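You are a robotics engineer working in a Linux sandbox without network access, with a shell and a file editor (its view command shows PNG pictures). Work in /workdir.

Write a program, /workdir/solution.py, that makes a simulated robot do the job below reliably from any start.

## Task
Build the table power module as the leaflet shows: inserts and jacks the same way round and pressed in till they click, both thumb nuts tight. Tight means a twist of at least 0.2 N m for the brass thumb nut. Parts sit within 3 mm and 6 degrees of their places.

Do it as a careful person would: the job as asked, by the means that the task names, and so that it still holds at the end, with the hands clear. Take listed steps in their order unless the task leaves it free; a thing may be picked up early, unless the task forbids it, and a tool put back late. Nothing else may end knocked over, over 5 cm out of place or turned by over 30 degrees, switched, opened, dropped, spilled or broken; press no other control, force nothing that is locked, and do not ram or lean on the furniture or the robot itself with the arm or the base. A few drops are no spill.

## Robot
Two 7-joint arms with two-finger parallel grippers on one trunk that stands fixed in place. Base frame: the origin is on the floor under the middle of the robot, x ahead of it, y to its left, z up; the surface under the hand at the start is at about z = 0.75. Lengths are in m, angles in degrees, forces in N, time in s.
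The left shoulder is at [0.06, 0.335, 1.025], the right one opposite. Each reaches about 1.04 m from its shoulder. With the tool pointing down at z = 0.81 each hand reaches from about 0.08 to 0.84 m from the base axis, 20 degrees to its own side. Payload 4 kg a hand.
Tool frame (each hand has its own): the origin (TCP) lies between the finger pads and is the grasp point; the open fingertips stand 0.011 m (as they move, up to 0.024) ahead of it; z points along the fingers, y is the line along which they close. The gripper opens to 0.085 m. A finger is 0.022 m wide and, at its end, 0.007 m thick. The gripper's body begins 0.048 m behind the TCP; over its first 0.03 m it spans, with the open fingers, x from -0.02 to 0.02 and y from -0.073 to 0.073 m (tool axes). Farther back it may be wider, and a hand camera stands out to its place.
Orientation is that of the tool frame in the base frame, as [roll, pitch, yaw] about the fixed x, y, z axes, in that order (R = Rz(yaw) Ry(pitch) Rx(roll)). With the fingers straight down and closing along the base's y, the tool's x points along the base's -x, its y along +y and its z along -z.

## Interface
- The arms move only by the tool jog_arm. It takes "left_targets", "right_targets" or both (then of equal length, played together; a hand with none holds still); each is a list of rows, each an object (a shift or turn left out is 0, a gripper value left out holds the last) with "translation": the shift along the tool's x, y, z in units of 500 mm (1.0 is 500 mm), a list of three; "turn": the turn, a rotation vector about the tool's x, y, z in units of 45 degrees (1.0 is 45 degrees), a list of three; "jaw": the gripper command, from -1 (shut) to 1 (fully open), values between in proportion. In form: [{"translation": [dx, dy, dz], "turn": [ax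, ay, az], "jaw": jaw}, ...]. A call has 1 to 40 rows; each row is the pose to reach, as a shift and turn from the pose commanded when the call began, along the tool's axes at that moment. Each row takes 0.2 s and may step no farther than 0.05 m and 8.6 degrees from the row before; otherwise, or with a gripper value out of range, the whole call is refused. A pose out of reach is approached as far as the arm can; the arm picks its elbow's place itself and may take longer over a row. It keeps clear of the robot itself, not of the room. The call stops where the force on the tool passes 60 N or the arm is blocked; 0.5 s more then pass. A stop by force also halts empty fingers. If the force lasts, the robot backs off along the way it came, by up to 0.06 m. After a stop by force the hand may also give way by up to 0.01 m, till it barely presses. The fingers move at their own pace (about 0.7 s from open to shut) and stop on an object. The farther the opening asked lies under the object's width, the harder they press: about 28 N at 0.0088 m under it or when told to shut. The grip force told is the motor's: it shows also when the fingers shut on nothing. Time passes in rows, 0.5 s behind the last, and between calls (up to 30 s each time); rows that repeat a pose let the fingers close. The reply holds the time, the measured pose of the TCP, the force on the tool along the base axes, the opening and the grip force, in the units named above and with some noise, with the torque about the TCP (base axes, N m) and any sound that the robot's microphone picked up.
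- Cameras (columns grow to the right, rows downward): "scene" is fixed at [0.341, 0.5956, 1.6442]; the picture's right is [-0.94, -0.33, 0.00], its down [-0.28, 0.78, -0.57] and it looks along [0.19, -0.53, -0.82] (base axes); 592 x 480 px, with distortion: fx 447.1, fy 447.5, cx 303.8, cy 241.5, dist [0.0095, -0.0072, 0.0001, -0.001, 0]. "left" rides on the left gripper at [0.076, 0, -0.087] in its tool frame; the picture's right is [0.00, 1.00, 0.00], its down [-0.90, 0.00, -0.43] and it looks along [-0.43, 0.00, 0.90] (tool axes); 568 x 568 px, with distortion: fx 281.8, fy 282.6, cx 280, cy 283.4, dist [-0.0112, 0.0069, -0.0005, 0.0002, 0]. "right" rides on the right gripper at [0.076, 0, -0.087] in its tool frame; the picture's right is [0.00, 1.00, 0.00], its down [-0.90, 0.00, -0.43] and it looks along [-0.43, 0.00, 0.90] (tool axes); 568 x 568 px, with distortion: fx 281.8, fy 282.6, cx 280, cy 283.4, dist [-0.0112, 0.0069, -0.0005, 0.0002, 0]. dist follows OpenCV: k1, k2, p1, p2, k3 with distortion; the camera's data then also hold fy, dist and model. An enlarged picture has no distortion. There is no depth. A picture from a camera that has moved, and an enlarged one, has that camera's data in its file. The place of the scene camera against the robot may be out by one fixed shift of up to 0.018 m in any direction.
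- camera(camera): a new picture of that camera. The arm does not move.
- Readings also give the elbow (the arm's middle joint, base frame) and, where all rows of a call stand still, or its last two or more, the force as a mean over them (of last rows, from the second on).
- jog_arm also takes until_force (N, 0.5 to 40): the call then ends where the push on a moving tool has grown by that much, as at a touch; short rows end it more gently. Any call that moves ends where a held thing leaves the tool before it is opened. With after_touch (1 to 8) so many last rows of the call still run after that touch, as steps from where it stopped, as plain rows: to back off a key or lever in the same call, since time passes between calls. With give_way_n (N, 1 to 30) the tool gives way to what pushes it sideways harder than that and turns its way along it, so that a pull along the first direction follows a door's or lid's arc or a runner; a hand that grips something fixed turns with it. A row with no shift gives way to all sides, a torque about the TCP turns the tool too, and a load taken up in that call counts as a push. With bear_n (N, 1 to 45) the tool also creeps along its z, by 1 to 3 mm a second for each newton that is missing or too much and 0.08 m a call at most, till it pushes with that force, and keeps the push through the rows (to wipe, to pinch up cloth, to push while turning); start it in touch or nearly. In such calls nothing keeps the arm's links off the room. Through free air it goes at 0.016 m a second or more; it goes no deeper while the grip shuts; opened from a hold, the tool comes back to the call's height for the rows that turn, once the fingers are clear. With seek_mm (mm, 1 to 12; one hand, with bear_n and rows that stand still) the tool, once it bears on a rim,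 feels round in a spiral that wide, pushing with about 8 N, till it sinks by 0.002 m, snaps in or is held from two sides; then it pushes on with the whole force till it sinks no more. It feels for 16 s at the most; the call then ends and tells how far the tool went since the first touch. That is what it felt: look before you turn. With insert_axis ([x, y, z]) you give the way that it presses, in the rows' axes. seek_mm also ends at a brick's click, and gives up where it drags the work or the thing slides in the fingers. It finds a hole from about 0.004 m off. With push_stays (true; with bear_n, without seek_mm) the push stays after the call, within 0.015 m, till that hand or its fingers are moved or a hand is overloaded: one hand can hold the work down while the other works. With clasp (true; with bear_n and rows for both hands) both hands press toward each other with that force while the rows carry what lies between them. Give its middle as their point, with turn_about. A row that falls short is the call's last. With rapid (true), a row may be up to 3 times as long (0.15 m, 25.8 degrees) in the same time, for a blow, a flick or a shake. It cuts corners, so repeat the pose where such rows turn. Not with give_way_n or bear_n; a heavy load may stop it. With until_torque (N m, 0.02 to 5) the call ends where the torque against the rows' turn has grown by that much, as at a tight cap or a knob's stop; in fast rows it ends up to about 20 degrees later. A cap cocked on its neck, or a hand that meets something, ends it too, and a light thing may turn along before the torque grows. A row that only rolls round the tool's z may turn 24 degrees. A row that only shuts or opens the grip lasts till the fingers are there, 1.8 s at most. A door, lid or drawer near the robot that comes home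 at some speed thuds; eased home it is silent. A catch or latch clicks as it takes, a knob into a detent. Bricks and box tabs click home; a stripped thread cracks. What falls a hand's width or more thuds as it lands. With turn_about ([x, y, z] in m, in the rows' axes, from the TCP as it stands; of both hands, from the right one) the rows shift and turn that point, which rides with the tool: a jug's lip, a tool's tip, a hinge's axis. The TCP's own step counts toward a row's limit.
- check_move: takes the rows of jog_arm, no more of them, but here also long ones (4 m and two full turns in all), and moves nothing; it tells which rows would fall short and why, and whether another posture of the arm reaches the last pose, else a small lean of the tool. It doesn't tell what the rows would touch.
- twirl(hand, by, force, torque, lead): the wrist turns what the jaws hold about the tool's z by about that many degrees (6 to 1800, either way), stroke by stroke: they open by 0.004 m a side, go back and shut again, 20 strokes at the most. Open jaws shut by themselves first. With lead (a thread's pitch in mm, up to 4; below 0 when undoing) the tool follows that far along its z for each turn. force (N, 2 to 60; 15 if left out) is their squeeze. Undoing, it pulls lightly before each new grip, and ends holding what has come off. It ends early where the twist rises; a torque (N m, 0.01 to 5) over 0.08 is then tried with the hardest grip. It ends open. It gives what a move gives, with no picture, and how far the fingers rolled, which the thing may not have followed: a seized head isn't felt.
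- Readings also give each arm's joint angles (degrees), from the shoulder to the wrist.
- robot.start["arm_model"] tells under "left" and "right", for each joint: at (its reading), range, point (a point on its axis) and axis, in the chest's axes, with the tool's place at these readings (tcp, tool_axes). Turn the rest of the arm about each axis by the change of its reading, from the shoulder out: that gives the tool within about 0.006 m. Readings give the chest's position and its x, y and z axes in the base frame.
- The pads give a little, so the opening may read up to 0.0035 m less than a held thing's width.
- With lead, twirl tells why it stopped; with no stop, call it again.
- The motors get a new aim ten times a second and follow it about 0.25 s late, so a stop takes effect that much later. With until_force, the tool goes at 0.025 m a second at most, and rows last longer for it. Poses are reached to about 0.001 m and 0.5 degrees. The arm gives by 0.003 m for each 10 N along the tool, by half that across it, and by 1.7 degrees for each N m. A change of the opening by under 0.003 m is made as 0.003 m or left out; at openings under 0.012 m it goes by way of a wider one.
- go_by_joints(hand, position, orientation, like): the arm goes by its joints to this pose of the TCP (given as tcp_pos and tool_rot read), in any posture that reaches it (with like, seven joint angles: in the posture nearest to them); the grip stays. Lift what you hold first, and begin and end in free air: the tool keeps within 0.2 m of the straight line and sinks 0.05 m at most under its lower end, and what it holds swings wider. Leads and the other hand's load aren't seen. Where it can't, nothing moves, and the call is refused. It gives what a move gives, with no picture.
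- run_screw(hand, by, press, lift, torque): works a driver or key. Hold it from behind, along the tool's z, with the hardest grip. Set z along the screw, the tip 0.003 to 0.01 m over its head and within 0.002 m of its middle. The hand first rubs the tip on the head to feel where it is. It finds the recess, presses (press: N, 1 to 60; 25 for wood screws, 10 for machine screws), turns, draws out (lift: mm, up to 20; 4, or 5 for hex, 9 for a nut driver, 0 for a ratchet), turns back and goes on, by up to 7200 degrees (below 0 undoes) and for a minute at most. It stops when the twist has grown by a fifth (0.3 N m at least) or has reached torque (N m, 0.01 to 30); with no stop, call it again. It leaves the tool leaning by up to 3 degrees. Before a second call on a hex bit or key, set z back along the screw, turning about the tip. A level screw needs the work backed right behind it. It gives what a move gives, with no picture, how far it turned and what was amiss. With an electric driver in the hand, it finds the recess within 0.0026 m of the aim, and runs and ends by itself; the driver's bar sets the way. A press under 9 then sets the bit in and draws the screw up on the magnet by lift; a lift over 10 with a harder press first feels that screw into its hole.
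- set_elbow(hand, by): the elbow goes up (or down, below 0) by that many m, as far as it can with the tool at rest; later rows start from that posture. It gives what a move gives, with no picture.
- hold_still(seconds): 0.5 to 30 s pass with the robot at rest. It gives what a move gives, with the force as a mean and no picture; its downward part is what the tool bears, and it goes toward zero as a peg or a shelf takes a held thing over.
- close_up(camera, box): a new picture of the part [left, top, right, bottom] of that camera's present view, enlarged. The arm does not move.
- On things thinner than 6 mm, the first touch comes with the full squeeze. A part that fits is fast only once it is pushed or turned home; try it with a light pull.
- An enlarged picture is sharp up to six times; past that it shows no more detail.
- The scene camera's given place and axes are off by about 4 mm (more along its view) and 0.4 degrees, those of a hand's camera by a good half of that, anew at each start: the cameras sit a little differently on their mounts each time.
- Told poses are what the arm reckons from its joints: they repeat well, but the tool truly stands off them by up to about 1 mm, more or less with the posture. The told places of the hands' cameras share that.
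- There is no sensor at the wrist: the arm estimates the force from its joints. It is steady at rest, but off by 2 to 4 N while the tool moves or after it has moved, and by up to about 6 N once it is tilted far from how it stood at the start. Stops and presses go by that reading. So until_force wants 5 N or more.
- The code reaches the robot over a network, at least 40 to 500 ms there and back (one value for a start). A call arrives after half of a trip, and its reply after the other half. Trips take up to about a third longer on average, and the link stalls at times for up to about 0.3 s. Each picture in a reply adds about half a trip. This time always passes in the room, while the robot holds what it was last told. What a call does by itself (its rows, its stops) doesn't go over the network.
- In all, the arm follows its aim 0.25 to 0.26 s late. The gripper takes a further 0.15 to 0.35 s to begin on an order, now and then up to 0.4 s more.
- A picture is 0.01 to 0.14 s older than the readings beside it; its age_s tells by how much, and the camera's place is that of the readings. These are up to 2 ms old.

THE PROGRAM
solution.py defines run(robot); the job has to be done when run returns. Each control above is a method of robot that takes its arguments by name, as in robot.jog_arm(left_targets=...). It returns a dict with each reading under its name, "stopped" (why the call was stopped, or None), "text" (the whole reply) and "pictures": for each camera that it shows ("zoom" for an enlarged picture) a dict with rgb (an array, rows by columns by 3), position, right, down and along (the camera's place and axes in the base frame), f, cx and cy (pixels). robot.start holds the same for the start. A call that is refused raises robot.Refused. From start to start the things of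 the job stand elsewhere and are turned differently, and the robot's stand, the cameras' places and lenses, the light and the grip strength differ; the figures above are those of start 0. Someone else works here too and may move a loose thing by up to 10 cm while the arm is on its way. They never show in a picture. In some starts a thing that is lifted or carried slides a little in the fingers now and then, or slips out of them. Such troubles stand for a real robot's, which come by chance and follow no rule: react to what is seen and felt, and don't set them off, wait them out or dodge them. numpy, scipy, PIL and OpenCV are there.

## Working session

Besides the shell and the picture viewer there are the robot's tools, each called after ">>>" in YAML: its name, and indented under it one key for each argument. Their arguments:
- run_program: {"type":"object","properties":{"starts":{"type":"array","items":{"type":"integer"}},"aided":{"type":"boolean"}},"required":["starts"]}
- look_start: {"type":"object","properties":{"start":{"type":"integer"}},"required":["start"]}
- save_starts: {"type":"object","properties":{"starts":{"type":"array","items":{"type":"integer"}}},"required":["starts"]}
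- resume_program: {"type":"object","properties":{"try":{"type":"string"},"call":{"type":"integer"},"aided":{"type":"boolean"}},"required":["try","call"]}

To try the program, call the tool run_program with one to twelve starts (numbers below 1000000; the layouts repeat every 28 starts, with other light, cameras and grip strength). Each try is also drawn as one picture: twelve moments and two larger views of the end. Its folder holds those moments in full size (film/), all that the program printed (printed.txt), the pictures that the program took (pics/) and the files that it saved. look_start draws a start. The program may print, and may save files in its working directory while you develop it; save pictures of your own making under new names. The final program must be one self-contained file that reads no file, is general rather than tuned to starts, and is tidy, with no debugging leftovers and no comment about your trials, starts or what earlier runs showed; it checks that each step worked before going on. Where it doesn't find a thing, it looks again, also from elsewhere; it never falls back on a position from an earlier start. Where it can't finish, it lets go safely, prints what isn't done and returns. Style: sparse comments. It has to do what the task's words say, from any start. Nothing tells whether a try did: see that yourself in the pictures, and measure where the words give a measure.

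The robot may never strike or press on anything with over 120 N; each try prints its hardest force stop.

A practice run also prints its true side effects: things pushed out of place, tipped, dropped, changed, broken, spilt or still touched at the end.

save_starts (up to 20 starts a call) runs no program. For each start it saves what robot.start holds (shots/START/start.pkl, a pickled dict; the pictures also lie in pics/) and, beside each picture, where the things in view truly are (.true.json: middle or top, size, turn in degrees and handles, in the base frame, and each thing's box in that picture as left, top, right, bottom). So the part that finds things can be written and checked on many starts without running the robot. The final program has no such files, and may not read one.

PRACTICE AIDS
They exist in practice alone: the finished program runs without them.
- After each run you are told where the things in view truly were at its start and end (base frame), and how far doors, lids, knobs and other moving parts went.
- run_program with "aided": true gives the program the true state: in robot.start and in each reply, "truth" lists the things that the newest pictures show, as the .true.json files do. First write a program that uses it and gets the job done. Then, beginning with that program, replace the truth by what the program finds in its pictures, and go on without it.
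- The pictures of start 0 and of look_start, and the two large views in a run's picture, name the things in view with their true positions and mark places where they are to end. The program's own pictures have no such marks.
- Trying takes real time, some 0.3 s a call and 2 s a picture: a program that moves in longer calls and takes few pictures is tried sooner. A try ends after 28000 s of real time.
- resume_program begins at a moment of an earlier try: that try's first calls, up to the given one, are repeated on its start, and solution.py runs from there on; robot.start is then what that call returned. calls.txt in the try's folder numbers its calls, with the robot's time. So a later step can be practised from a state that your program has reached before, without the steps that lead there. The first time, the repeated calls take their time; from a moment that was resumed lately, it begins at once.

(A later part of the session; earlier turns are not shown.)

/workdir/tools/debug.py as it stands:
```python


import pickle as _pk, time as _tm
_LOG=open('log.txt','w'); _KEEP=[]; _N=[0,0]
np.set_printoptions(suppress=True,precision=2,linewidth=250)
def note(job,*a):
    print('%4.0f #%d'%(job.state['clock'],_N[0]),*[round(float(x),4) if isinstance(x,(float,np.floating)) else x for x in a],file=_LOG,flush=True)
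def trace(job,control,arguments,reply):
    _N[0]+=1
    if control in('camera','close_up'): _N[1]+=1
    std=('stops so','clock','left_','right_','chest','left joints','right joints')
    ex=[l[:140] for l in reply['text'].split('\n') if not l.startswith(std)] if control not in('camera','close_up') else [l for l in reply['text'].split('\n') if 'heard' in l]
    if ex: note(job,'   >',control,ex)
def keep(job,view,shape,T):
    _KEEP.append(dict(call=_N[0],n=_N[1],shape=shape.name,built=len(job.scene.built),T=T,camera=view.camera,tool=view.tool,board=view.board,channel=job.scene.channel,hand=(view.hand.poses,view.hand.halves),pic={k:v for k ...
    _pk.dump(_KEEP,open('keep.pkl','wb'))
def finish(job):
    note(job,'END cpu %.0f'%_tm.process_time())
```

```bash
cd /workdir && ls runs | tail -3 && cut -c1-220 runs/015_start196/log.txt | head -120
```

```text
014_start126
015_start196
015_start197
  32 #14 cal left [ 0.05 -0.93 -1.81] [0.02 0.08 0.07] [607.52  50.85 796.  ] [np.float64(0.67), np.float64(0.71), np.float64(0.74), np.float64(0.74), np.float64(0.71), np.float64(0.74), np.float64(0.75)]
  37 #16 frame [491.74  50.59 764.  ] [0.   0.   0.15] 0.92 651
  37 #17 examine switch insert [698.62 120.82 777.  ] tilt 0 body 0.99 mark 0.98 ev 251 0.7455
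  37 #17   is switch insert [162, 107, -4]
  37 #18 examine charger insert [530.9  447.18 777.  ] tilt 0 body 0.94 mark 0.97 ev 163 0.7861
  37 #18   is charger insert [82, -4, -4]
  37 #19 examine data insert [520.33 312.89 785.19] tilt 88 body 0.70 mark 0.00 ev 55 0.9669
  37 #19   is data insert [4, 4, 4]
  37 #20 examine data insert [629.21 374.04 803.7 ] tilt 74 body 0.79 mark 0.00 ev 66 1.0
  37 #20   is data insert [7, 7, 7]
  37 #21 examine data insert [763.6  310.56 775.04] tilt 168 body 0.91 mark 0.00 ev 98 0.7333
  37 #21   is socket insert [74, 36, 36]
  37 #22 examine thumb nut [461.   384.85 765.5 ] tilt 0 body 0.80 mark 0.93 ev 69 1.0
  37 #22   is thumb nut [87]
  67 #32 cal right [ 1.52 -1.13  0.74] [-0.09 -0.07 -0.09] [606.78  49.68 796.  ] [np.float64(0.7), np.float64(0.74), np.float64(0.73), np.float64(0.75), np.float64(0.72), np.float64(0.72), np.float64(0.69)]
  72 #35 examine data insert [ 673.37 -275.13  777.  ] tilt 0 body 0.99 mark 0.97 ev 215 0.9118
  72 #35   is data insert [125, 60, -4]
  72 #36 examine yellow jack [ 630.24 -346.51  765.3 ] tilt 90 body 0.90 mark 0.00 ev 47 1.0
  72 #36   is yellow jack [47, 47, 47]
  72 #37 examine thumb nut [ 606.68 -191.09  765.5 ] tilt 0 body 0.68 mark 0.70 ev 51 0.8649
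  72 #37   is thumb nut [62]
  72 #38 examine green jack [ 496.75 -264.84  765.3 ] tilt 90 body 0.82 mark 0.00 ev 38 1.0
  72 #38   is green jack [38, 38, 38]
  72 #38 plan switch insert left final tilts 0 0 cost 2.7 0.013 [19. 63.  0. 45. -0. 72. 44.]
  85 #42 examine switch insert [698.37 120.55 777.  ] tilt 0 body 0.95 mark 0.97 ev 243 0.7969
  85 #42   is switch insert [150, 48, -41]
  85 #42 plan switch insert left final tilts 0 0 cost 1.2 0.013 [19. 63.  0. 45.  0. 72. 44.]
  93 #45 grip 0.0449 0.045 [-0.21 -0.14 -0.17]
  95 #49 held [ 1.13 -0.15  0.  ] [-0.  0.  0.] body 0.77 mark 0.91 ev 166
  95 #49 held [ 0.18 -0.17  1.17] [-0.   -0.21 -0.  ] body 0.93 mark 0.92 ev 188
  95 #49 register [ 0.68  0.79 -0.38] [-0.    0.    0.07] 0.76 0.92
 100 #51 lowered [0.07 0.23 1.21] [-0.6  0.4  0.8]
 100 #52    > jog_arm ['heard: snap']
 102 #52 pressed [ 0.17 -0.07 -0.69] [-9.3  3.8 28. ] 1
 106 #55 DONE switch insert
 106 #55 plan socket insert left [382.46   0.   769.  ] tilts 21 25 cost 11.3 0.013 [ -8.  69.   0.  38. -22.  74.  66.]
 109 #58 examine socket insert [761.82 308.75 776.43] tilt 19 body 0.90 mark 0.98 ev 181 0.9998
 109 #58   is socket insert [103, 12, 10]
 109 #58 plan socket insert left [382.46 -70.   769.  ] tilts 32 35 cost 11.3 0.013 [-12.  71.   0.  38. -33.  76.  70.]
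 118 #61 grip 0.0452 0.045 [-0.61 -0.2   1.16]
 121 #63    > set_elbow ['left hand out of reach, approached as far as the arm can: row 1']
 130 #68 plan socket insert left final tilts 0 0 cost 1.3 0.013 [52. 44.  0. 90.  0. 46. 68.]
 132 #71 examine socket insert [382.58 -70.94 769.  ] tilt 0 body 0.96 mark 0.99 ev 196 0.875
 132 #71   is socket insert [100, 4, 3]
 132 #71 plan socket insert left final tilts 0 0 cost 1.1 0.013 [52. 44.  0. 90. -0. 46. 68.]
 140 #74 grip 0.0449 0.045 [-0.25  0.24  0.63]
 142 #78 held [-0.39 -0.18 -0.  ] [-0.  0.  0.] body 0.92 mark 0.97 ev 150
 142 #78 held [-0.19 -0.17 -0.33] [-0.   -0.05  0.  ] body 0.92 mark 0.97 ev 150
 142 #78 register [ 0.08  0.34 -0.25] [0.   0.   0.03] 0.74 0.96
 148 #80 lowered [-0.23  0.34  1.75] [0.4 0.9 3.3]
 148 #81    > jog_arm ['heard: snap']
 150 #81 pressed [-0.03  0.54  0.35] [-7.8  4.8 26.9] 1
 154 #84 DONE socket insert
 181 #99 examine charger insert [769.21 677.03 793.84] tilt 95 body 0.56 mark 0.00 ev 30 0.6112
 181 #100 examine charger insert [678.92 680.71 775.4 ] tilt 166 body 0.66 mark 0.00 ev 50 0.708
 181 #100   is charger insert [-4, -4, -4]
 181 #101 examine charger insert [634.88 697.08 758.09] tilt 103 body 0.66 mark 0.00 ev 43 0.4031
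 181 #101   is charger insert [1, 1, 1]
 181 #102 examine data insert [744.62 686.86 772.08] tilt 107 body 0.55 mark 0.00 ev 28 0.4561
 181 #103 examine data insert [593.82 667.32 801.5 ] tilt 83 body 0.62 mark 0.00 ev 40 0.5864
 181 #103   is data insert [5, 5, 5]
 200 #107 examine data insert [ 609.34 -540.7   809.05] tilt 100 body 0.37 mark 0.00 ev -5 1.0
 200 #108 examine data insert [ 655.02 -588.23  782.77] tilt 99 body 0.39 mark 0.00 ev -2 0.204
 221 #114 TROUBLE the socket insert was not found
 250 #129 examine data insert [ 609.95 -546.17  797.07] tilt 99 body 0.36 mark 0.00 ev -6 1.0
 250 #130 examine data insert [ 583.15 -552.6   786.45] tilt 95 body 0.23 mark 0.00 ev -31 0.9375
 250 #131 examine data insert [ 651.12 -591.1   785.66] tilt 156 body 0.39 mark 0.00 ev -2 0.2663
 263 #135 examine charger insert [778.47 685.18 776.99] tilt 96 body 0.54 mark 0.00 ev 26 0.616
 263 #136 examine charger insert [709.83 670.75 794.57] tilt 80 body 0.62 mark 0.00 ev 33 0.5695
 263 #137 examine data insert [745.07 687.7  770.52] tilt 106 body 0.60 mark 0.00 ev 39 0.4962
 263 #137   is data insert [1, 1, 1]
 286 #143 TROUBLE the socket insert was not found
 315 #158 examine charger insert [784.75 688.05 772.42] tilt 153 body 0.66 mark 0.00 ev 32 0.5489
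 322 #162 examine data insert [ 610.94 -546.71  796.93] tilt 102 body 0.35 mark 0.00 ev -8 1.0
 322 #163 examine data insert [ 587.17 -550.41  804.45] tilt 108 body 0.25 mark 0.00 ev -28 0.9844
 322 #164 examine data insert [ 660.98 -592.53  764.55] tilt 83 body 0.36 mark 0.00 ev -8 0.2325
 345 #170 TROUBLE the socket insert was not found
 373 #185 examine data insert [ 609.73 -547.62  793.08] tilt 81 body 0.36 mark 0.00 ev -7 1.0
 373 #186 examine data insert [ 659.36 -597.18  764.05] tilt 162 body 0.39 mark 0.00 ev -3 0.1917
 383 #190 examine charger insert [784.17 687.67 773.37] tilt 153 body 0.66 mark 0.00 ev 32 0.5406
 400 #196 TROUBLE the socket insert was not found
 430 #211 examine charger insert [782.44 686.26 775.86] tilt 107 body 0.69 mark 0.00 ev 35 0.5053
 436 #215 examine data insert [ 608.28 -548.11  791.68] tilt 102 body 0.35 mark 0.00 ev -9 1.0
 436 #216 examine data insert [ 656.16 -592.27  775.55] tilt 163 body 0.43 mark 0.00 ev 4 0.2411
 436 #217 examine data insert [ 586.71 -555.72  791.61] tilt 98 body 0.24 mark 0.00 ev -30 0.9844
 458 #223 TROUBLE the socket insert was not found
 487 #238 examine data insert [ 602.87 -549.77  788.49] tilt 100 body 0.35 mark 0.00 ev -9 1.0
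 487 #239 examine data insert [ 652.36 -588.71  786.08] tilt 153 body 0.38 mark 0.00 ev -4 0.2545
 487 #240 examine data insert [ 585.93 -560.74  779.23] tilt 98 body 0.23 mark 0.00 ev -32 0.9844
 498 #244 examine charger insert [783.13 687.53 773.97] tilt 159 body 0.71 mark 0.00 ev 39 0.5378
 498 #244   is charger insert [-5, -5, -5]
 514 #250 TROUBLE the socket insert was not found
 514 #250 END cpu 120
```

```bash
cd /workdir && wc -l src/*.py && cat tools/build.sh && cat src/a_geometry.py src/b_arm.py
```

```text
  151 src/a_geometry.py
  195 src/b_arm.py
  185 src/c_shapes.py
  210 src/d_vision.py
  189 src/e_search.py
  209 src/f_plan.py
  465 src/g_job.py
 1604 total
#!/bin/bash
# build.sh dev|final [extra file]
cd /workdir
if [ "$1" = final ]; then cat src/[a-z]_*.py | grep -v '# dbg$' > solution.py; else cat src/[a-z]_*.py tools/debug.py $2 > solution.py; fi
python3 -m py_compile solution.py && wc -l solution.py
"""Builds the table power module: six inserts, two data jacks, the face frame and two thumb nuts.

Poses are 4 x 4 matrices in the base frame; lengths are in m and angles in degrees.
"""
import collections
import copy
import functools
import itertools

import cv2
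import numpy as np
from scipy import fft
from scipy.spatial.transform import Rotation

MM = 0.001
X, Y, Z = np.eye(3)
TABLE = 0.750
BOARD_TOP = TABLE + 8 * MM


# ---------------------------------------------------------------- geometry

def unit(v):
    return v / np.maximum(np.linalg.norm(v, axis=-1, keepdims=True), 1e-12)


def dot(a, b):
    return np.sum(a * b, axis=-1)


def wrap(angle):
    return (angle + 180) % 360 - 180


def between(a, b):
    return np.degrees(np.arccos(np.clip(dot(unit(a), unit(b)), -1, 1)))


def angle_about(axis, a, b):
    return np.degrees(np.arctan2(dot(np.cross(a, b), axis), dot(a, b) - dot(a, axis) * dot(b, axis)))


def pose(position=(0, 0, 0), axes=np.eye(3)):
    T = np.eye(4)
    T[:3, :3], T[:3, 3] = axes, position
    return T


def turn(axis, angle):
    return pose(axes=Rotation.from_rotvec(np.asarray(axis) * angle, degrees=True).as_matrix())


def swing(a, b):
    """The shortest turn that takes direction a to direction b."""
    return turn(unit(np.cross(a, b)), between(a, b))


def shifted(T, by):
    return pose(by) @ T


def turned(T, by, about=None):
    about = T[:3, 3] if about is None else about
    return pose(about) @ by @ pose(-about) @ T


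def inverse(T):
    return np.linalg.inv(T)


def apply(T, points):
    return points @ np.swapaxes(T[..., :3, :3], -1, -2) + (T[..., None, :3, 3] if T.ndim > 2 else T[:3, 3])


def rotation_vector(T):
    return Rotation.from_matrix(T[:3, :3]).as_rotvec(degrees=True)


def apart(A, B):
    """Distance and angle between two poses."""
    return np.linalg.norm(A[:3, 3] - B[:3, 3]), np.linalg.norm(rotation_vector(inverse(A) @ B))


def blend(A, B, share):
    vector = rotation_vector(inverse(A) @ B)
    return shifted(A @ turn(vector, share), share * (B[:3, 3] - A[:3, 3]))


DOWN = turn(Y, 180)
SIGNS = np.array(list(itertools.product((-1, 1), repeat=3)))


class Boxes:
    """Rectangular blocks, each with a pose and half sizes."""

    def __init__(self, poses=(), halves=()):
        self.poses, self.halves = np.reshape(poses, (-1, 4, 4)), np.reshape(halves, (-1, 3))

    def __add__(self, other):
        return Boxes(np.concatenate([self.poses, other.poses]), np.concatenate([self.halves, other.halves]))

    def moved(self, T):
        return Boxes(T @ self.poses, self.halves)

    def grown(self, by):
        return Boxes(self.poses, self.halves + by)

    def corners(self):
        return apply(self.poses, SIGNS * self.halves[:, None]).reshape(-1, 3)

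    def near(self, point, radius):
        outside = np.maximum(np.abs(apply(inverse(self.poses), point[None])[:, 0]) - self.halves, 0)
        keep = np.linalg.norm(outside, axis=1) < radius
        return Boxes(self.poses[keep], self.halves[keep])

    def crossings(self, points, ways):
        """At what multiples of their ways the lines from the points enter and leave each box."""
        start = apply(inverse(self.poses), points)
        way = ways @ self.poses[:, :3, :3] + 1e-9
        reach = np.sign(way) * self.halves[:, None]
        return ((-reach - start) / way).max(-1), ((reach - start) / way).min(-1)

    def hide(self, points, eye):
        """Which points have a box between them and the eye."""
        hidden = []
        for some in np.array_split(points, 1 + len(points) // 3000):
            enter, leave = self.crossings(some, eye - some)
            hidden.append((np.maximum(enter, 0) < np.minimum(leave, 1)).any(0))
        return np.concatenate(hidden)

    def gaps_below(self, points):
        """How far each point could sink before it meets a box or the table."""
        enter, leave = self.crossings(points, -Z[None])
        gaps = np.where((enter < leave) & (enter > -0.012), enter, np.inf)
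        return np.minimum(gaps.min(0, initial=np.inf), points[:, 2] - TABLE)

    def clearance(self, others, sweep=(0, 0, 0)):
        """The least gap to the other boxes while these are shifted by sweep; negative where they overlap."""
        a, b = np.broadcast_arrays(self.poses[:, None, :3, :3].swapaxes(-1, -2), others.poses[:, :3, :3].swapaxes(-1, -2))
        axes = unit(np.concatenate([a, b] + [np.cross(a, b[..., [i], :] + 1e-6) for i in range(3)], -2))
        sweep = np.array(sweep) / 2
        offset = others.poses[:, :3, 3] - self.poses[:, None, :3, 3] - sweep
        gaps = np.abs(dot(axes, offset[..., None, :])) - np.abs(axes @ sweep)
        gaps -= dot(np.abs(axes @ a.swapaxes(-1, -2)), self.halves[:, None, None])
        gaps -= dot(np.abs(axes @ b.swapaxes(-1, -2)), others.halves[:, None])
        return gaps.max(-1).min(initial=np.inf)


def block(centre, size, yaw=0):
    """One box, given in mm."""
    return Boxes(pose(np.array(centre) * MM) @ turn(Z, yaw), np.array(size) * MM / 2)


# ---------------------------------------------------------------- arms

UPPER_ARM, FOREARM, HAND = 0.4208, 0.3143, 0.3095
REACH = 0.726
OPEN = 0.085
CARRY = TABLE + 0.145


def tip_ahead(opening):
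    """How far the fingertips stand ahead of the TCP."""
    return np.sqrt(0.0575 ** 2 - (opening / 2 - 0.0055) ** 2) - 0.033


class Trouble(Exception):
    """A step went wrong; the scene has to be looked at again."""


class Arm:
    def __init__(self, job, name):
        self.job, self.name = job, name
        self.side = 1 if name == 'left' else -1
        self.shoulder = np.array(job.state['chest position']) + [0.06, 0.335 * self.side, 0]
        self.mount, self.board_tint = np.eye(4), None
        self.parked, self.load, self.idle = False, None, 0.0

    def reading(self, key):
        return np.array(self.job.state[f'{self.name}_{key}'], float)

    @property
    def pose(self):
        return pose(self.reading('tcp_pos'), Rotation.from_euler('xyz', self.reading('tool_rot'), degrees=True).as_matrix())

    @property
    def opening(self):
        return float(self.reading('grip_width'))

    @property
    def force(self):
        return self.reading('ft_force')

    def links(self, position, z):
        """Directions of upper arm and forearm with the elbow up, the elbow's axis and the wrist's distance."""
        wrist = position - HAND * z - self.shoulder
        span = np.linalg.norm(wrist, axis=-1, keepdims=True)
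        out = wrist / span
        up = unit(Z - out[..., 2:] * out)
        along = np.clip((UPPER_ARM ** 2 - FOREARM ** 2 + span ** 2) / (2 * span), -UPPER_ARM, UPPER_ARM)
        elbow = along * out + np.sqrt(UPPER_ARM ** 2 - along ** 2) * up
        return elbow / UPPER_ARM, unit(wrist - elbow), np.cross(up, out), span[..., 0]

    def joints(self, T):
        """Joint angles for tool poses with the elbow up, and the distance from shoulder to wrist."""
        z = T[..., :3, 2]
        upper, fore, hinge, span = self.links(T[..., :3, 3], z)
        wrist_hinge = unit(np.cross(fore, z))
        angles = [-self.side * angle_about(Z, Y, hinge), angle_about(hinge, Z, upper), 0 * span, between(upper, fore),
                  self.side * angle_about(fore, hinge, wrist_hinge), between(fore, z),
                  self.side * angle_about(z, wrist_hinge, -T[..., :3, 1])]
        return np.stack(angles, -1), span

    def strain(self, T):
        """0 for a comfortable pose, growing towards the arm's limits and infinite beyond them."""
        q, span = self.joints(T)
        q = np.moveaxis(np.abs(q), -1, 0)
        used = np.stack([(span - 0.695) / (REACH - 0.695), (0.42 - span) / 0.09, (q[4] - 75) / 40,
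                         (q[5] - 105) / 9, (40 - q[5]) / 20, (q[6] - 130) / 32])
        return np.where(used.max(0) > 1, np.inf, np.sum(np.maximum(used, 0) ** 2, 0))

    def detour(self, T):
        """A small cost for poses that are far from the hand's present one."""
        here = self.pose
        agreement = np.einsum('...ij,ij', T[..., :3, :3], here[:3, :3])
        return np.linalg.norm(T[..., :2, 3] - here[:2, 3], axis=-1) * 2 + 0.3 * np.sqrt(np.maximum(3 - agreement, 0))

    def leaned(self, T, reach=REACH - 0.008):
        """T, leaned outwards as far as the reach demands."""
        out = unit((T[:3, 3] - self.shoulder) * [1, 1, 0])
        for _ in range(120):
            if self.joints(T)[1] <= reach:
                break
            T = turned(T, turn(np.cross(out, Z), 0.5))
        return T

    def with_roll(self, position, z, roll):
        fore = self.links(position, z)[1]
        y = -turn(z, self.side * roll)[:3, :3] @ unit(np.cross(fore, z))
        return pose(position, np.stack([np.cross(y, z), y, z], 1))

    def send(self, path, opening=None, **options):
        """One call through the poses of path, given as steps from where the tool is."""
        back = inverse(self.pose)
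        rows = [{'translation': ((back @ T)[:3, 3] / 0.5).tolist(), 'turn': (rotation_vector(back @ T) / 45).tolist()}
                for T in path]
        return self.jog(rows, opening, **options)

    def jog(self, rows, opening=None, **options):
        if opening is not None:
            rows = [dict(row, jaw=float(np.clip(2 * opening / OPEN - 1, -1, 1))) for row in rows]
        self.parked = False
        return self.job.act('jog_arm', **{f'{self.name}_targets': rows}, **options)

    def follow(self, corners, opening=None, step=0.045, **options):
        """Runs through the corners at an even pace, easing in and out, in as few calls as may be."""
        corners = [self.pose] + list(corners)
        gaps = np.array([apart(a, b) for a, b in zip(corners, corners[1:])])
        marks = np.concatenate([[0], np.cumsum(np.maximum(gaps[:, 0] / step, gaps[:, 1] / 7.0) + 1e-6)])
        count = int(np.ceil(marks[-1]))
        paces = np.ones(count) if count < 3 else np.concatenate([[0.5], np.ones(count - 1), [0.5]])
        path = []
        for mark in np.cumsum(paces) / paces.sum() * marks[-1]:
            i = min(np.searchsorted(marks, mark, 'right'), len(corners) - 1)
            path.append(blend(corners[i - 1], corners[i], (mark - marks[i - 1]) / (marks[i] - marks[i - 1])))
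        while path:
            here = self.pose
            count = len(list(itertools.takewhile(lambda T: apart(here, T)[1] < 95, path[:40])))
            reply = self.send(path[:count], opening, **options)
            if reply['stopped']:
                break
            if count < len(path) and np.any(np.array(apart(self.pose, path[count - 1])) > (0.004, 1.2)):
                raise Trouble(f'the {self.name} arm fell short')
            path = path[count:]
        return reply

    def move(self, corners, opening=None, step=0.045):
        """A move through free air that has to arrive."""
        reply = self.follow(corners, opening, step)
        if reply['stopped']:
            raise Trouble(f'the {self.name} arm was stopped: {reply["stopped"]}')
        if np.any(np.array(apart(self.pose, corners[-1])) > (0.008, 3)):
            raise Trouble(f'the {self.name} arm fell short')

    def creep(self, corners, opening=None, limit=8, step=0.005):
        """A slow move that ends at a touch; tells whether it arrived."""
        for _ in range(3):
            before = self.pose
            reply = self.follow(corners, opening, step, until_force=limit)
            if not reply['stopped'] or apart(self.pose, corners[-1])[0] < 1.5 * MM:
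                return True
            if apart(self.pose, before)[0] < 2 * MM:
                break
            corners = corners[-1:]
        return False

    def rise(self, height, opening=None):
        return self.send([shifted(self.pose, height * Z)], opening)

    def grip(self, opening):
        self.jog([{}], opening)

    def bear(self, force, rows, **options):
        """Pushes straight down with that force."""
        self.jog([{}] * rows, bear_n=force, insert_axis=(-self.pose[2, :3]).tolist(), **options)

    def relax(self):
        """Takes back a push, so that nothing jumps when the fingers open."""
        for _ in range(4):
            push = self.force[2] - self.idle
            if push < 3.5:
                return
            self.rise(min(push / 1500, 0.025))

    def route(self, goal, height=CARRY):
        """Corners that lead up, across with the wrist rolling the way that it can, and down to the goal."""
        start = self.pose
        if np.all(np.array(apart(start, goal)) < (0.02, 12)):
            return [goal]
        a, b = (self.leaned(shifted(T, Z * max(height - T[2, 3], 0)), REACH if T[2, 3] >= height else REACH - 0.008)
                for T in (start, goal))
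        actual = self.reading('joint angles')[6]
        first, last = actual + wrap(self.joints(a)[0][6] - actual), self.joints(b)[0][6]
        across = []
        for share in np.linspace(0, 1, 25)[1:-1]:
            T = self.with_roll(a[:3, 3] + share * (b[:3, 3] - a[:3, 3]), unit(a[:3, 2] + share * (b[:3, 2] - a[:3, 2])),
                               first + share * (last - first))
            across.append(self.leaned(T, REACH))
        return [a] + across + [b, goal]

    def travel(self, goal, opening=None, height=CARRY):
        self.job.make_way(self)
        self.move(self.route(goal, height), opening)
        if abs(self.elbow_swing()) > 35:
            self.job.act('set_elbow', hand=self.name, by=0.3)
        self.idle = self.force[2]

    def elbow_swing(self):
        """How far the elbow stands from its highest place, as an angle about the line from shoulder to wrist."""
        T = self.pose
        out = unit(T[:3, 3] - HAND * T[:3, 2] - self.shoulder)
        return angle_about(out, Z, self.reading('elbow') - self.shoulder)

    def by_joints(self, T):
        self.job.act('go_by_joints', hand=self.name, position=T[:3, 3].tolist(), like=self.joints(T)[0].tolist(),
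                     orientation=Rotation.from_matrix(T[:3, :3]).as_euler('xyz', degrees=True).tolist())
```

```bash
cd /workdir && cat src/c_shapes.py src/d_vision.py
```

```text
# ---------------------------------------------------------------- shapes
# Every part has the channel's axes when it is in place: x away from the labelled side, y towards the gland, z up.

BODY, MARK = 0, 1


class Shape:
    """Edge points to match with pictures, and boxes for what a thing hides and blocks. Sizes are given in mm."""

    def __init__(self, name, colour, size, spacing):
        self.name, self.colour, self.half, self.spacing = name, colour, np.array(size) * MM / 2, spacing
        self.rows, self.rods, self.boxes = [], [], Boxes()

    def edge(self, point, along, face, other, bevel=0, crease=1, sign=0, group=BODY):
        self.rows.append([*(np.array(point) * MM), *along, *face, *other, bevel * MM, crease, sign, group])

    def spread(self, length):
        count = max(1, round(length / self.spacing))
        return ((np.arange(count) + 0.5) / count - 0.5) * length

    def block(self, centre, size, yaw=0):
        self.boxes += block(centre, size, yaw)
        return self

    def cuboid(self, radius):
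        axes, inner = np.eye(3), self.half / MM - radius
        for i, a, b in itertools.product(range(3), (-1, 1), (-1, 1)):
            face, other = a * axes[(i + 1) % 3], b * axes[(i + 2) % 3]
            for s in self.spread(2 * inner[i] - 1):
                self.edge((face + other) * inner + s * axes[i], axes[i], face, other, radius, 0.4)
        return self.block((0, 0, 0), 2 * self.half / MM)

    def outline(self, centre, size, corner=0.0, wall=0, face=1, **look):
        """A level rounded rectangle; wall is 1 on a body, -1 on a hole, 0 on a print; sign 1 is lighter outside."""
        inner = np.array([size[0] / 2 - corner, size[1] / 2 - corner, 0])
        points = []
        for quarter in range(4):
            axes = turn(Z, 90 * quarter)[:3, :3]
            out, along = axes[:, 0], axes[:, 1]
            length = 2 * inner @ np.abs(along)
            if length > 0.9:
                points += [(out * (inner + corner) + s * along, out) for s in self.spread(length - 0.4)]
            if corner:
                for angle in self.spread(corner * np.pi / 2) / corner + np.pi / 4:
                    slant = np.cos(angle) * out + np.sin(angle) * along
                    points.append(((out + along) * inner + corner * slant, slant))
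        for point, out in points:
            self.edge(point + centre, np.cross(face * Z, out), face * Z, wall * out if wall else face * Z, **look)
        return self

    def circle(self, centre, radius, **look):
        return self.outline(centre, (2 * radius, 2 * radius), radius, **look)

    def mark(self, x, y, size, sign, corner=0.0):
        return self.outline((x, y, self.half[2] / MM), size, corner, sign=sign, group=MARK)

    def rod(self, x, y, radius, low, high):
        """An upright cylinder, of which the two flanks show."""
        self.rods += [(x * MM, y * MM, ((low + high) / 2 + s) * MM, side * radius * MM)
                      for s in self.spread(high - low) for side in (-1, 1)]
        for yaw in (0, 45, 90, 135):
            self.block((x, y, (low + high) / 2), (1.94 * radius, 0.8 * radius, high - low), yaw)
        return self

    def done(self):
        self.rows, self.rods = np.array(self.rows), np.reshape(self.rods, (-1, 4))
        self.points, self.along, self.face, self.other = (self.rows[:, i:i + 3] for i in (0, 3, 6, 9))
        self.bevel, self.crease, self.sign, self.group = self.rows[:, 12:].T
        self.skin = self.points + self.bevel[:, None] * (self.face + self.other)
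        return self

    def joined(self, other, offset):
        """This shape with another one added at that offset."""
        both = copy.copy(self)
        both.rows = np.vstack([self.rows, other.rows + np.pad(offset, (0, 13))])
        both.rods = np.vstack([self.rods, other.rods + np.pad(offset, (0, 1))])
        both.boxes = self.boxes + other.boxes.moved(pose(offset))
        return both.done()

    def edges(self, T, eye):
        """Edge points seen from the eye: place, sideways direction, polarity, group and weight."""
        eye = apply(inverse(T), eye)
        sight = unit(eye - self.points)
        facing, beside = dot(self.face, sight), dot(self.other, sight)
        across = unit(np.cross(self.along, sight))
        middle = unit(self.face + self.other)
        rim = np.minimum(facing, beside) < 0.05
        outward = across * np.sign(dot(across, middle))[:, None]
        points = self.points + self.bevel[:, None] * np.where(rim[:, None], outward, middle)
        weight = (np.maximum(facing, beside) > np.where(self.group == MARK, 0.3, 0.05)) \
            * np.where(rim, 1.0, self.crease) * np.linalg.norm(np.cross(self.along, sight), axis=1) ** 2
        sign, group = self.sign, self.group
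        if len(self.rods):
            flank = np.cross(Z, unit(eye - self.rods[:, :3]))
            points = np.vstack([points, self.rods[:, :3] + self.rods[:, 3:] * unit(flank)])
            across = np.vstack([across, unit(flank)])
            weight = np.concatenate([weight, dot(flank, flank)])
            sign, group = (np.concatenate([v, np.zeros(len(flank))]) for v in (sign, group))
        keep = weight > 0.05
        if len(self.boxes.poses) > 1:
            keep[keep] = ~self.boxes.grown(-0.5 * MM).hide(points[keep], eye)
        return apply(T, points[keep]), across[keep] @ T[:3, :3].T, sign[keep], group[keep], weight[keep]


def insert_shape(name, colour):
    return Shape(f'{name} insert', colour, (45, 45, 38), 1.6).cuboid(0.8)


def jack_shape(colour):
    jack = Shape(f'{colour} jack', colour, (16.6, 14.6, 28), 1.0).cuboid(0.6)
    port = np.array([(6, 6), (-2, 6), (-2, 3), (-5.4, 3), (-5.4, -3), (-2, -3), (-2, -6), (6, -6)], float)
    for a, b in zip(port, np.roll(port, -1, 0)):
        along = unit(b - a)
        for s in jack.spread(np.linalg.norm(b - a) - 0.4):
            jack.edge((*((a + b) / 2 + s * along), 14), (*along, 0), Z, Z, sign=1, group=MARK)
    return jack.done()


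def nut_shape():
    nut = Shape('thumb nut', 'yellow', (26, 26, 15), 1.2).rod(0, 0, 12.75, -1.2, 6.7).rod(0, 0, 8, -7.5, -2)
    nut.circle((0, 0, 7.5), 11.85).circle((0, 0, -7.5), 8, wall=1, face=-1)
    nut.circle((0, 0, 6.5), 12.7, wall=1, crease=0).circle((0, 0, -1.2), 12.6, wall=1, face=-1)
    nut.circle((0, 0, 7.5), 3.3, sign=1, group=MARK).circle((0, 0, -7.5), 3.3, face=-1, sign=1, group=MARK)
    return nut.done()


def frame_shape():
    frame = Shape('face frame', 'grey', (58, 364, 12), 3.0)
    frame.outline((0, 0, 6), (58.2, 364.2), 8.5).outline((0, 0, 6), (46.2, 286.6))
    frame.outline((0, 0, -6), (58.2, 364.2), 8.5, wall=1, face=-1, crease=0)
    for side in (-1, 1):
        frame.block((26.07 * side, 0, 0), (5.85, 350, 12)).block((0, 162.6 * side, 0), (55, 38.7, 12))
        frame.circle((0, STUD * side, 6), 3.4, sign=1, group=MARK)
    return frame.done()


def channel_shape():
    """The origin is in the middle of the channel's top."""
    channel = Shape('channel', 'grey', (96, 364, 76), 3.0)
    channel.outline((0, 0, 0), (58, 364), 5, wall=1).outline((0, 0, -32), (96, 364), wall=1)
    channel.block((0, 0, -35), (96, 364, 6)).block(GLAND, (22, 18, 22))
    for y in BAYS:
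        channel.outline((0, y, 0), (45.5, 45.5), wall=-1).block((0, y - 24, -13), (46, 2.5, 26))
        for offset in (-12, 0, 12):
            channel.outline((0, y + offset, -25.8), (16, 4), group=MARK)
    channel.spacing = 1.5
    for side in (-1, 1):
        channel.block((25.87 * side, 0, -18), (6.25, 356, 36)).block((0, 162.3 * side, -18), (56, 39.2, 36))
        channel.rod(0, STUD * side, 3, 0, 27).circle((0, STUD * side, 28), 2)
    return channel.done()


BAYS, STUD, GLAND = [(2.5 - i) * 48 for i in range(6)], 164, (0, 191, -19)
SWITCH = insert_shape('switch', 'red').mark(0, 0, (34.4, 22), 1, 3).mark(0, 0, (31.8, 19.3), -1, 2) \
    .mark(8.7, 0, (8.3, 1.5), -1).mark(-8.5, 0, (8.2, 8.2), -1, 4.1).mark(-8.5, 0, (6, 6), 1, 3).done()
SOCKET = insert_shape('socket', 'grey').mark(0, 0, (36.4, 36.4), -1, 18.2).mark(4.6, 6.4, (8.7, 2.6), 1) \
    .mark(4.6, -6.5, (7.8, 2.6), 1).mark(-7.8, 0, (5.6, 5.6), 1, 2.8).done()
CHARGER = insert_shape('charger', 'blue').mark(8.3, 0, (7.3, 15.6), -1).mark(8.3, 0, (5.5, 13.8), 1) \
    .mark(-8.1, 0, (4.8, 11), -1, 2.4).mark(-8.1, 0, (3.4, 9.6), 1, 1.7).done()
DATA = insert_shape('data', 'grey').mark(0, 10.5, (17.2, 15.2), 1).mark(0, -10.5, (17.2, 15.2), 1) \
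    .mark(-15.5, 10.5, (6, 12), 0).mark(-15.5, -10.5, (6, 12), 0).done()
INSERTS, JACKS = (SWITCH, SOCKET, CHARGER, DATA), (jack_shape('yellow'), jack_shape('green'))
NUT, FRAME, CHANNEL = nut_shape(), frame_shape(), channel_shape()
BOARD = Shape('board', 'grey', (310, 800, 8), 6.0).block((0, 0, 0), (310, 800, 8)) \
    .outline((0, 0, 4), (310, 800), wall=1).done()

# The leaflet's steps: the part and where its middle ends, in mm from the channel's origin.
STEPS = [(shape, (0, y, -7)) for shape, y in zip((SWITCH, SOCKET, SOCKET, SOCKET, CHARGER, DATA), BAYS)] \
    + [(JACKS[0], (0, BAYS[5] + 10.5, 10)), (JACKS[1], (0, BAYS[5] - 10.5, 10)),
       (FRAME, (0, 0, 6)), (NUT, (0, STUD, 19.5)), (NUT, (0, -STUD, 19.5))]


def finger_boxes(opening):
    """The fingers and their links, in the tool frame."""
    tip, side, boxes = tip_ahead(opening) / MM, opening / MM / 2, Boxes()
    for s in (-1, 1):
        boxes += block((0, s * (side + 3.5), tip - 7), (22, 7, 14)) + block((0, s * (side + 5.5), tip - 26), (22, 11, 24))
        boxes += block((0, s * (side + 13), tip - 49), (27, 28, 22)) + block((0, s * (side / 2 + 30), -63), (40, 44, 30))
    return boxes


PALM = block((0, 0, -95), (76, 100, 54)) + block((0, 0, -235), (90, 90, 230))
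CAMERA = block((0, 0, -10), (48, 48, 30)).moved(pose((0.076, 0, -0.087)) @ turn(Y, -25.5))


# ---------------------------------------------------------------- pictures

FREE = (0.02, 0.02, 0.02, 30, 30, 30)
LEVEL = (0.02, 0.02, 1e-6, 1e-4, 1e-4, 30)


def chroma(rgb):
    """Redness and blueness against green, which light and shade hardly change."""
    level = np.log(rgb + 3)
    return np.stack([level[..., 0] - level[..., 1], level[..., 2] - level[..., 1]], -1)


def board_chroma(rgb):
    tints = chroma(cv2.GaussianBlur(rgb, (0, 0), 1.5))[rgb[..., 1] > 30]
    greens = tints[(tints[:, 0] < -0.13) & (tints[:, 1] < 0.05)]
    return np.median(greens, 0) if len(greens) > 2000 else None


def colour_share(tint, colour):
    """From 0 to 1, how surely a chroma, taken against that of the board, has the colour."""
    red, blue = tint[..., 0], tint[..., 1]
    margin = {'red': lambda: np.minimum(red - 0.62, blue + 0.4),
              'blue': lambda: blue - 0.4,
              'yellow': lambda: np.minimum(-0.45 - blue, red + 0.12),
              'green': lambda: np.minimum(-0.2 - red - 0.4 * blue, np.minimum(-0.02 - red, 0.1 - blue)),
              'grey': lambda: 2 * np.minimum(np.minimum(blue - 0.1, 0.42 - blue), np.minimum(red - 0.08, 0.5 - red))}
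    return np.clip(0.5 + margin[colour]() / 0.25, 0, 1).astype(np.float32)


class View:
    """A picture from a hand's camera, with the boxes that hide things in it."""

    def __init__(self, picture, tool, opening, mount, board):
        self.picture, self.tool, self.board = picture, tool, board
        self.rgb = np.asarray(picture['rgb'], np.float32)
        axes = np.stack([picture['right'], picture['down'], picture['along']], 1)
        self.told = pose(picture['position'], Rotation.from_matrix(axes).as_matrix())
        self.camera = self.told @ mount
        self.hand = (finger_boxes(opening) + PALM).grown(1.5 * MM).moved(tool)

    @property
    def eye(self):
        return self.camera[:3, 3]

    def pixels(self, points):
        p = self.picture
        local = (points - self.eye) @ self.camera[:3, :3]
        x, y = np.moveaxis(np.clip(local[..., :2] / np.maximum(local[..., 2:], 1e-4), -2, 2), -1, 0)
        if p.get('dist') is not None:
            k1, k2, p1, p2, k3 = p['dist']
            r = x * x + y * y
            radial = 1 + r * (k1 + r * (k2 + r * k3))
            x, y = x * radial + 2 * p1 * x * y + p2 * (r + 2 * x * x), y * radial + p1 * (r + 2 * y * y) + 2 * p2 * x * y
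        return np.stack([p['cx'] + p['f'] * x, p['cy'] + p.get('fy', p['f']) * y], -1) - 0.5

    def grain(self, point):
        """The size of a pixel at that point."""
        return max((point - self.eye) @ self.camera[:3, 2], 0.02) / self.picture['f']

    def inside(self, points):
        uv = self.pixels(points)
        return np.all((uv > 4) & (uv < np.array(self.rgb.shape[1::-1]) - 5), -1)

    def shows(self, points, boxes=Boxes()):
        seen = self.inside(points)
        seen[seen] = ~(self.hand + boxes).hide(points[seen], self.eye)
        return seen

    def sample(self, image, points):
        uv = self.pixels(points).astype(np.float32)
        return cv2.remap(image, uv, None, cv2.INTER_LINEAR, borderMode=cv2.BORDER_REPLICATE)

    def onto(self, points, height):
        """Where the sight lines through the points meet a level plane."""
        return self.eye + (points - self.eye) * (height - self.eye[2]) / (points[..., 2:] - self.eye[2])

    @functools.lru_cache(7)
    def share(self, colour):
        return colour_share(chroma(cv2.GaussianBlur(self.rgb, (0, 0), 1.0)) - self.board, colour)

    def image(self, colour):
        """The picture, for a strongly coloured part with that colour as a fourth channel."""
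        return self.rgb if colour == 'grey' else np.dstack([self.rgb, self.share(colour)])

    @functools.lru_cache(7)
    def gradient(self, colour, blur):
        across, down = gradients(self.image(colour), blur)
        return across, down, noise_level(across, down)


def gradients(image, blur):
    smooth = cv2.GaussianBlur(image, (0, 0), blur)
    level = 2 * np.sqrt(cv2.GaussianBlur(smooth, (0, 0), 3 * blur + 1) + 6)
    level[..., 3:] = 0.12
    return [cv2.Sobel(smooth, -1, *order, scale=blur / 8) / level for order in ((1, 0), (0, 1))]


def noise_level(across, down):
    return max(2.5 * float(np.median(np.sqrt(np.sum(across[::3, ::3] ** 2 + down[::3, ::3] ** 2, -1)))), 0.03)


def find_edges(view, shape, T, reach, boxes=Boxes()):
    """For each visible edge point of the shape, the sideways offset and clearness of the best edge within reach."""
    points, across, sign, group, weight = shape.edges(T, view.eye)
    seen = view.shows(points, boxes)
    points, across, sign, group, weight = (v[seen] for v in (points, across, sign, group, weight))
    if len(points) < 8:
        return None
    grain = view.grain(points.mean(0))
    reach = max(reach, 1.6 * grain)
    blur = max([b for b in (1.5, 3) if b * grain < reach / 3.5], default=0.9)
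    step = max(0.6 * blur * grain, reach / 20)
    offsets = step * np.arange(-np.ceil(reach / step) - 1, np.ceil(reach / step) + 1.5)
    samples = points[:, None] + offsets[:, None] * across[:, None]
    gx, gy, noise = view.gradient(shape.colour, blur)
    gx, gy = view.sample(gx, samples), view.sample(gy, samples)
    tangent = unit(view.pixels(points + 1e-4 * np.cross(across, unit(points - view.eye))) - view.pixels(points))
    tx, ty = tangent.T[:, :, None, None]
    normal = tangent[:, ::-1] * [-1, 1]
    flip = np.sign(dot(normal, view.pixels(points + 1e-4 * across) - view.pixels(points)))
    over, along = tx * gy - ty * gx, tx * gx + ty * gy
    strength = np.linalg.norm(over, axis=-1)
    clear = np.maximum(strength - 1.5 * np.linalg.norm(along, axis=-1), 0)
    clear = clear ** 2 / (clear ** 2 + noise ** 2) * (over[..., :3].sum(-1) * (sign * flip)[:, None] >= 0)
    peak = (strength[:, 1:-1] >= strength[:, :-2]) & (strength[:, 1:-1] > strength[:, 2:])
    merit = peak * clear[:, 1:-1] * (strength[:, 1:-1] + 1e-6) ** 0.25 * np.exp(-(offsets[1:-1] / reach) ** 2)
    rows, best = np.arange(len(points)), merit.argmax(1) + 1
    before, top, after = (strength[rows, best + i] for i in (-1, 0, 1))
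    offset = offsets[best] + step * np.clip(0.5 * (after - before) / (2 * top - before - after + 1e-9), -0.5, 0.5)
    return dict(points=points, across=across, group=group, weight=weight, offset=offset, reach=reach, grain=grain,
                clear=clear[rows, best] * (merit.max(1) > 0))


def motion_rows(edges, origin, axes):
    """How the edge points move sideways for each shift along and turn about the axes."""
    return np.hstack([edges['across'] @ axes, np.cross(edges['points'] - origin, edges['across']) @ axes * np.pi / 180])


def solve_robustly(rows, offset, weight, scale, stiffness, so_far):
    change = np.zeros(rows.shape[1])
    for shrink in (1.0, 0.6, 0.4, 0.3):
        trust = weight / (1 + ((offset - rows @ change) / (scale * shrink)) ** 2) ** 2 / (0.5 * MM) ** 2
        change = np.linalg.solve(rows.T @ (rows * trust[:, None]) + np.diag(stiffness),
                                 rows.T @ (trust * offset) - stiffness * so_far)
    return change


class Fit:
    """A pose with the share of body and mark edges that were found there, and the evidence in all."""

    def __init__(self, shape, T, views, boxes=Boxes()):
        self.shape, self.pose = shape, T
        hits, seen = np.zeros(2), np.zeros(2)
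        for view in views:
            edges = find_edges(view, shape, T, 0.7 * MM, boxes)
            if edges is not None:
                hit = edges['clear'] * np.exp(-(edges['offset'] / max(0.55 * MM, 1.1 * edges['grain'])) ** 4)
                group = edges['group'].astype(int)
                hits += np.bincount(group, edges['weight'] * hit, 2)
                seen += np.bincount(group, edges['weight'], 2)
        self.seen = seen * shape.spacing
        self.body, self.mark = hits / np.maximum(seen, 1)
        self.surplus = (hits - 0.4 * seen) * shape.spacing
        self.evidence = self.surplus.sum()


def refine(shape, T, views, spread=FREE, axes=np.eye(3), reaches=(3, 2, 1.3, 0.8, 0.6), boxes=Boxes()):
    """Fits the pose to the edges in the views; spread is how far it may stray along and about the axes."""
    total = np.zeros(6)
    for reach in reaches:
        found = [e for e in (find_edges(v, shape, T, reach * MM, boxes) for v in views) if e is not None]
        if not found:
            break
        change = solve_robustly(np.vstack([motion_rows(e, T[:3, 3], axes) for e in found]),
                                np.concatenate([e['offset'] for e in found]),
                                np.concatenate([e['weight'] * e['clear'] for e in found]),
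                                np.concatenate([e['reach'] + 0 * e['offset'] for e in found]),
                                1 / np.square(spread), total)
        total += change
        T = shifted(turned(T, turn(axes @ change[3:], 1)), axes @ change[:3])
    return Fit(shape, T, views, boxes)


def calibrate(views, channel, board, boxes=Boxes()):
    """Finds how the camera sits on its mount from views of the channel and the board taken from several sides."""
    mount, total = np.eye(4), np.zeros(12)
    poses = [channel, board]
    stiffness = 1 / np.square([0.003] * 3 + [0.3] * 3 + [0.01, 0.01, 2] * 2)
    for reach in (6, 4, 2.5, 1.5, 1, 0.7, 0.6):
        rows, offset, weight, scale = [], [], [], []
        for view, (i, shape) in itertools.product(views, enumerate((CHANNEL, BOARD))):
            view.camera = view.told @ mount
            edges = find_edges(view, shape, poses[i], reach * MM, boxes)
            if edges is not None:
                block = np.zeros((len(edges['offset']), 12))
                block[:, :6] = -motion_rows(edges, view.eye, view.camera[:3, :3])
                block[:, 6 + 3 * i:9 + 3 * i] = motion_rows(edges, poses[i][:3, 3], np.eye(3))[:, [0, 1, 5]]
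                rows.append(block)
                offset.append(edges['offset'])
                weight.append(edges['weight'] * edges['clear'] * min(1, 0.5 * MM / edges['grain']) * (1 - 0.7 * i))
                scale.append(edges['reach'] + 0 * edges['offset'])
        change = solve_robustly(np.vstack(rows), *map(np.concatenate, (offset, weight, scale)), stiffness, total)
        total += change
        mount = mount @ pose(change[:3]) @ turn(change[3:6], 1)
        poses = [shifted(turned(T, turn(Z, yaw)), [x, y, 0]) for T, (x, y, yaw) in zip(poses, change[6:].reshape(2, 3))]
    for view in views:
        view.camera = view.told @ mount
    return mount, poses[0], poses[1]
```

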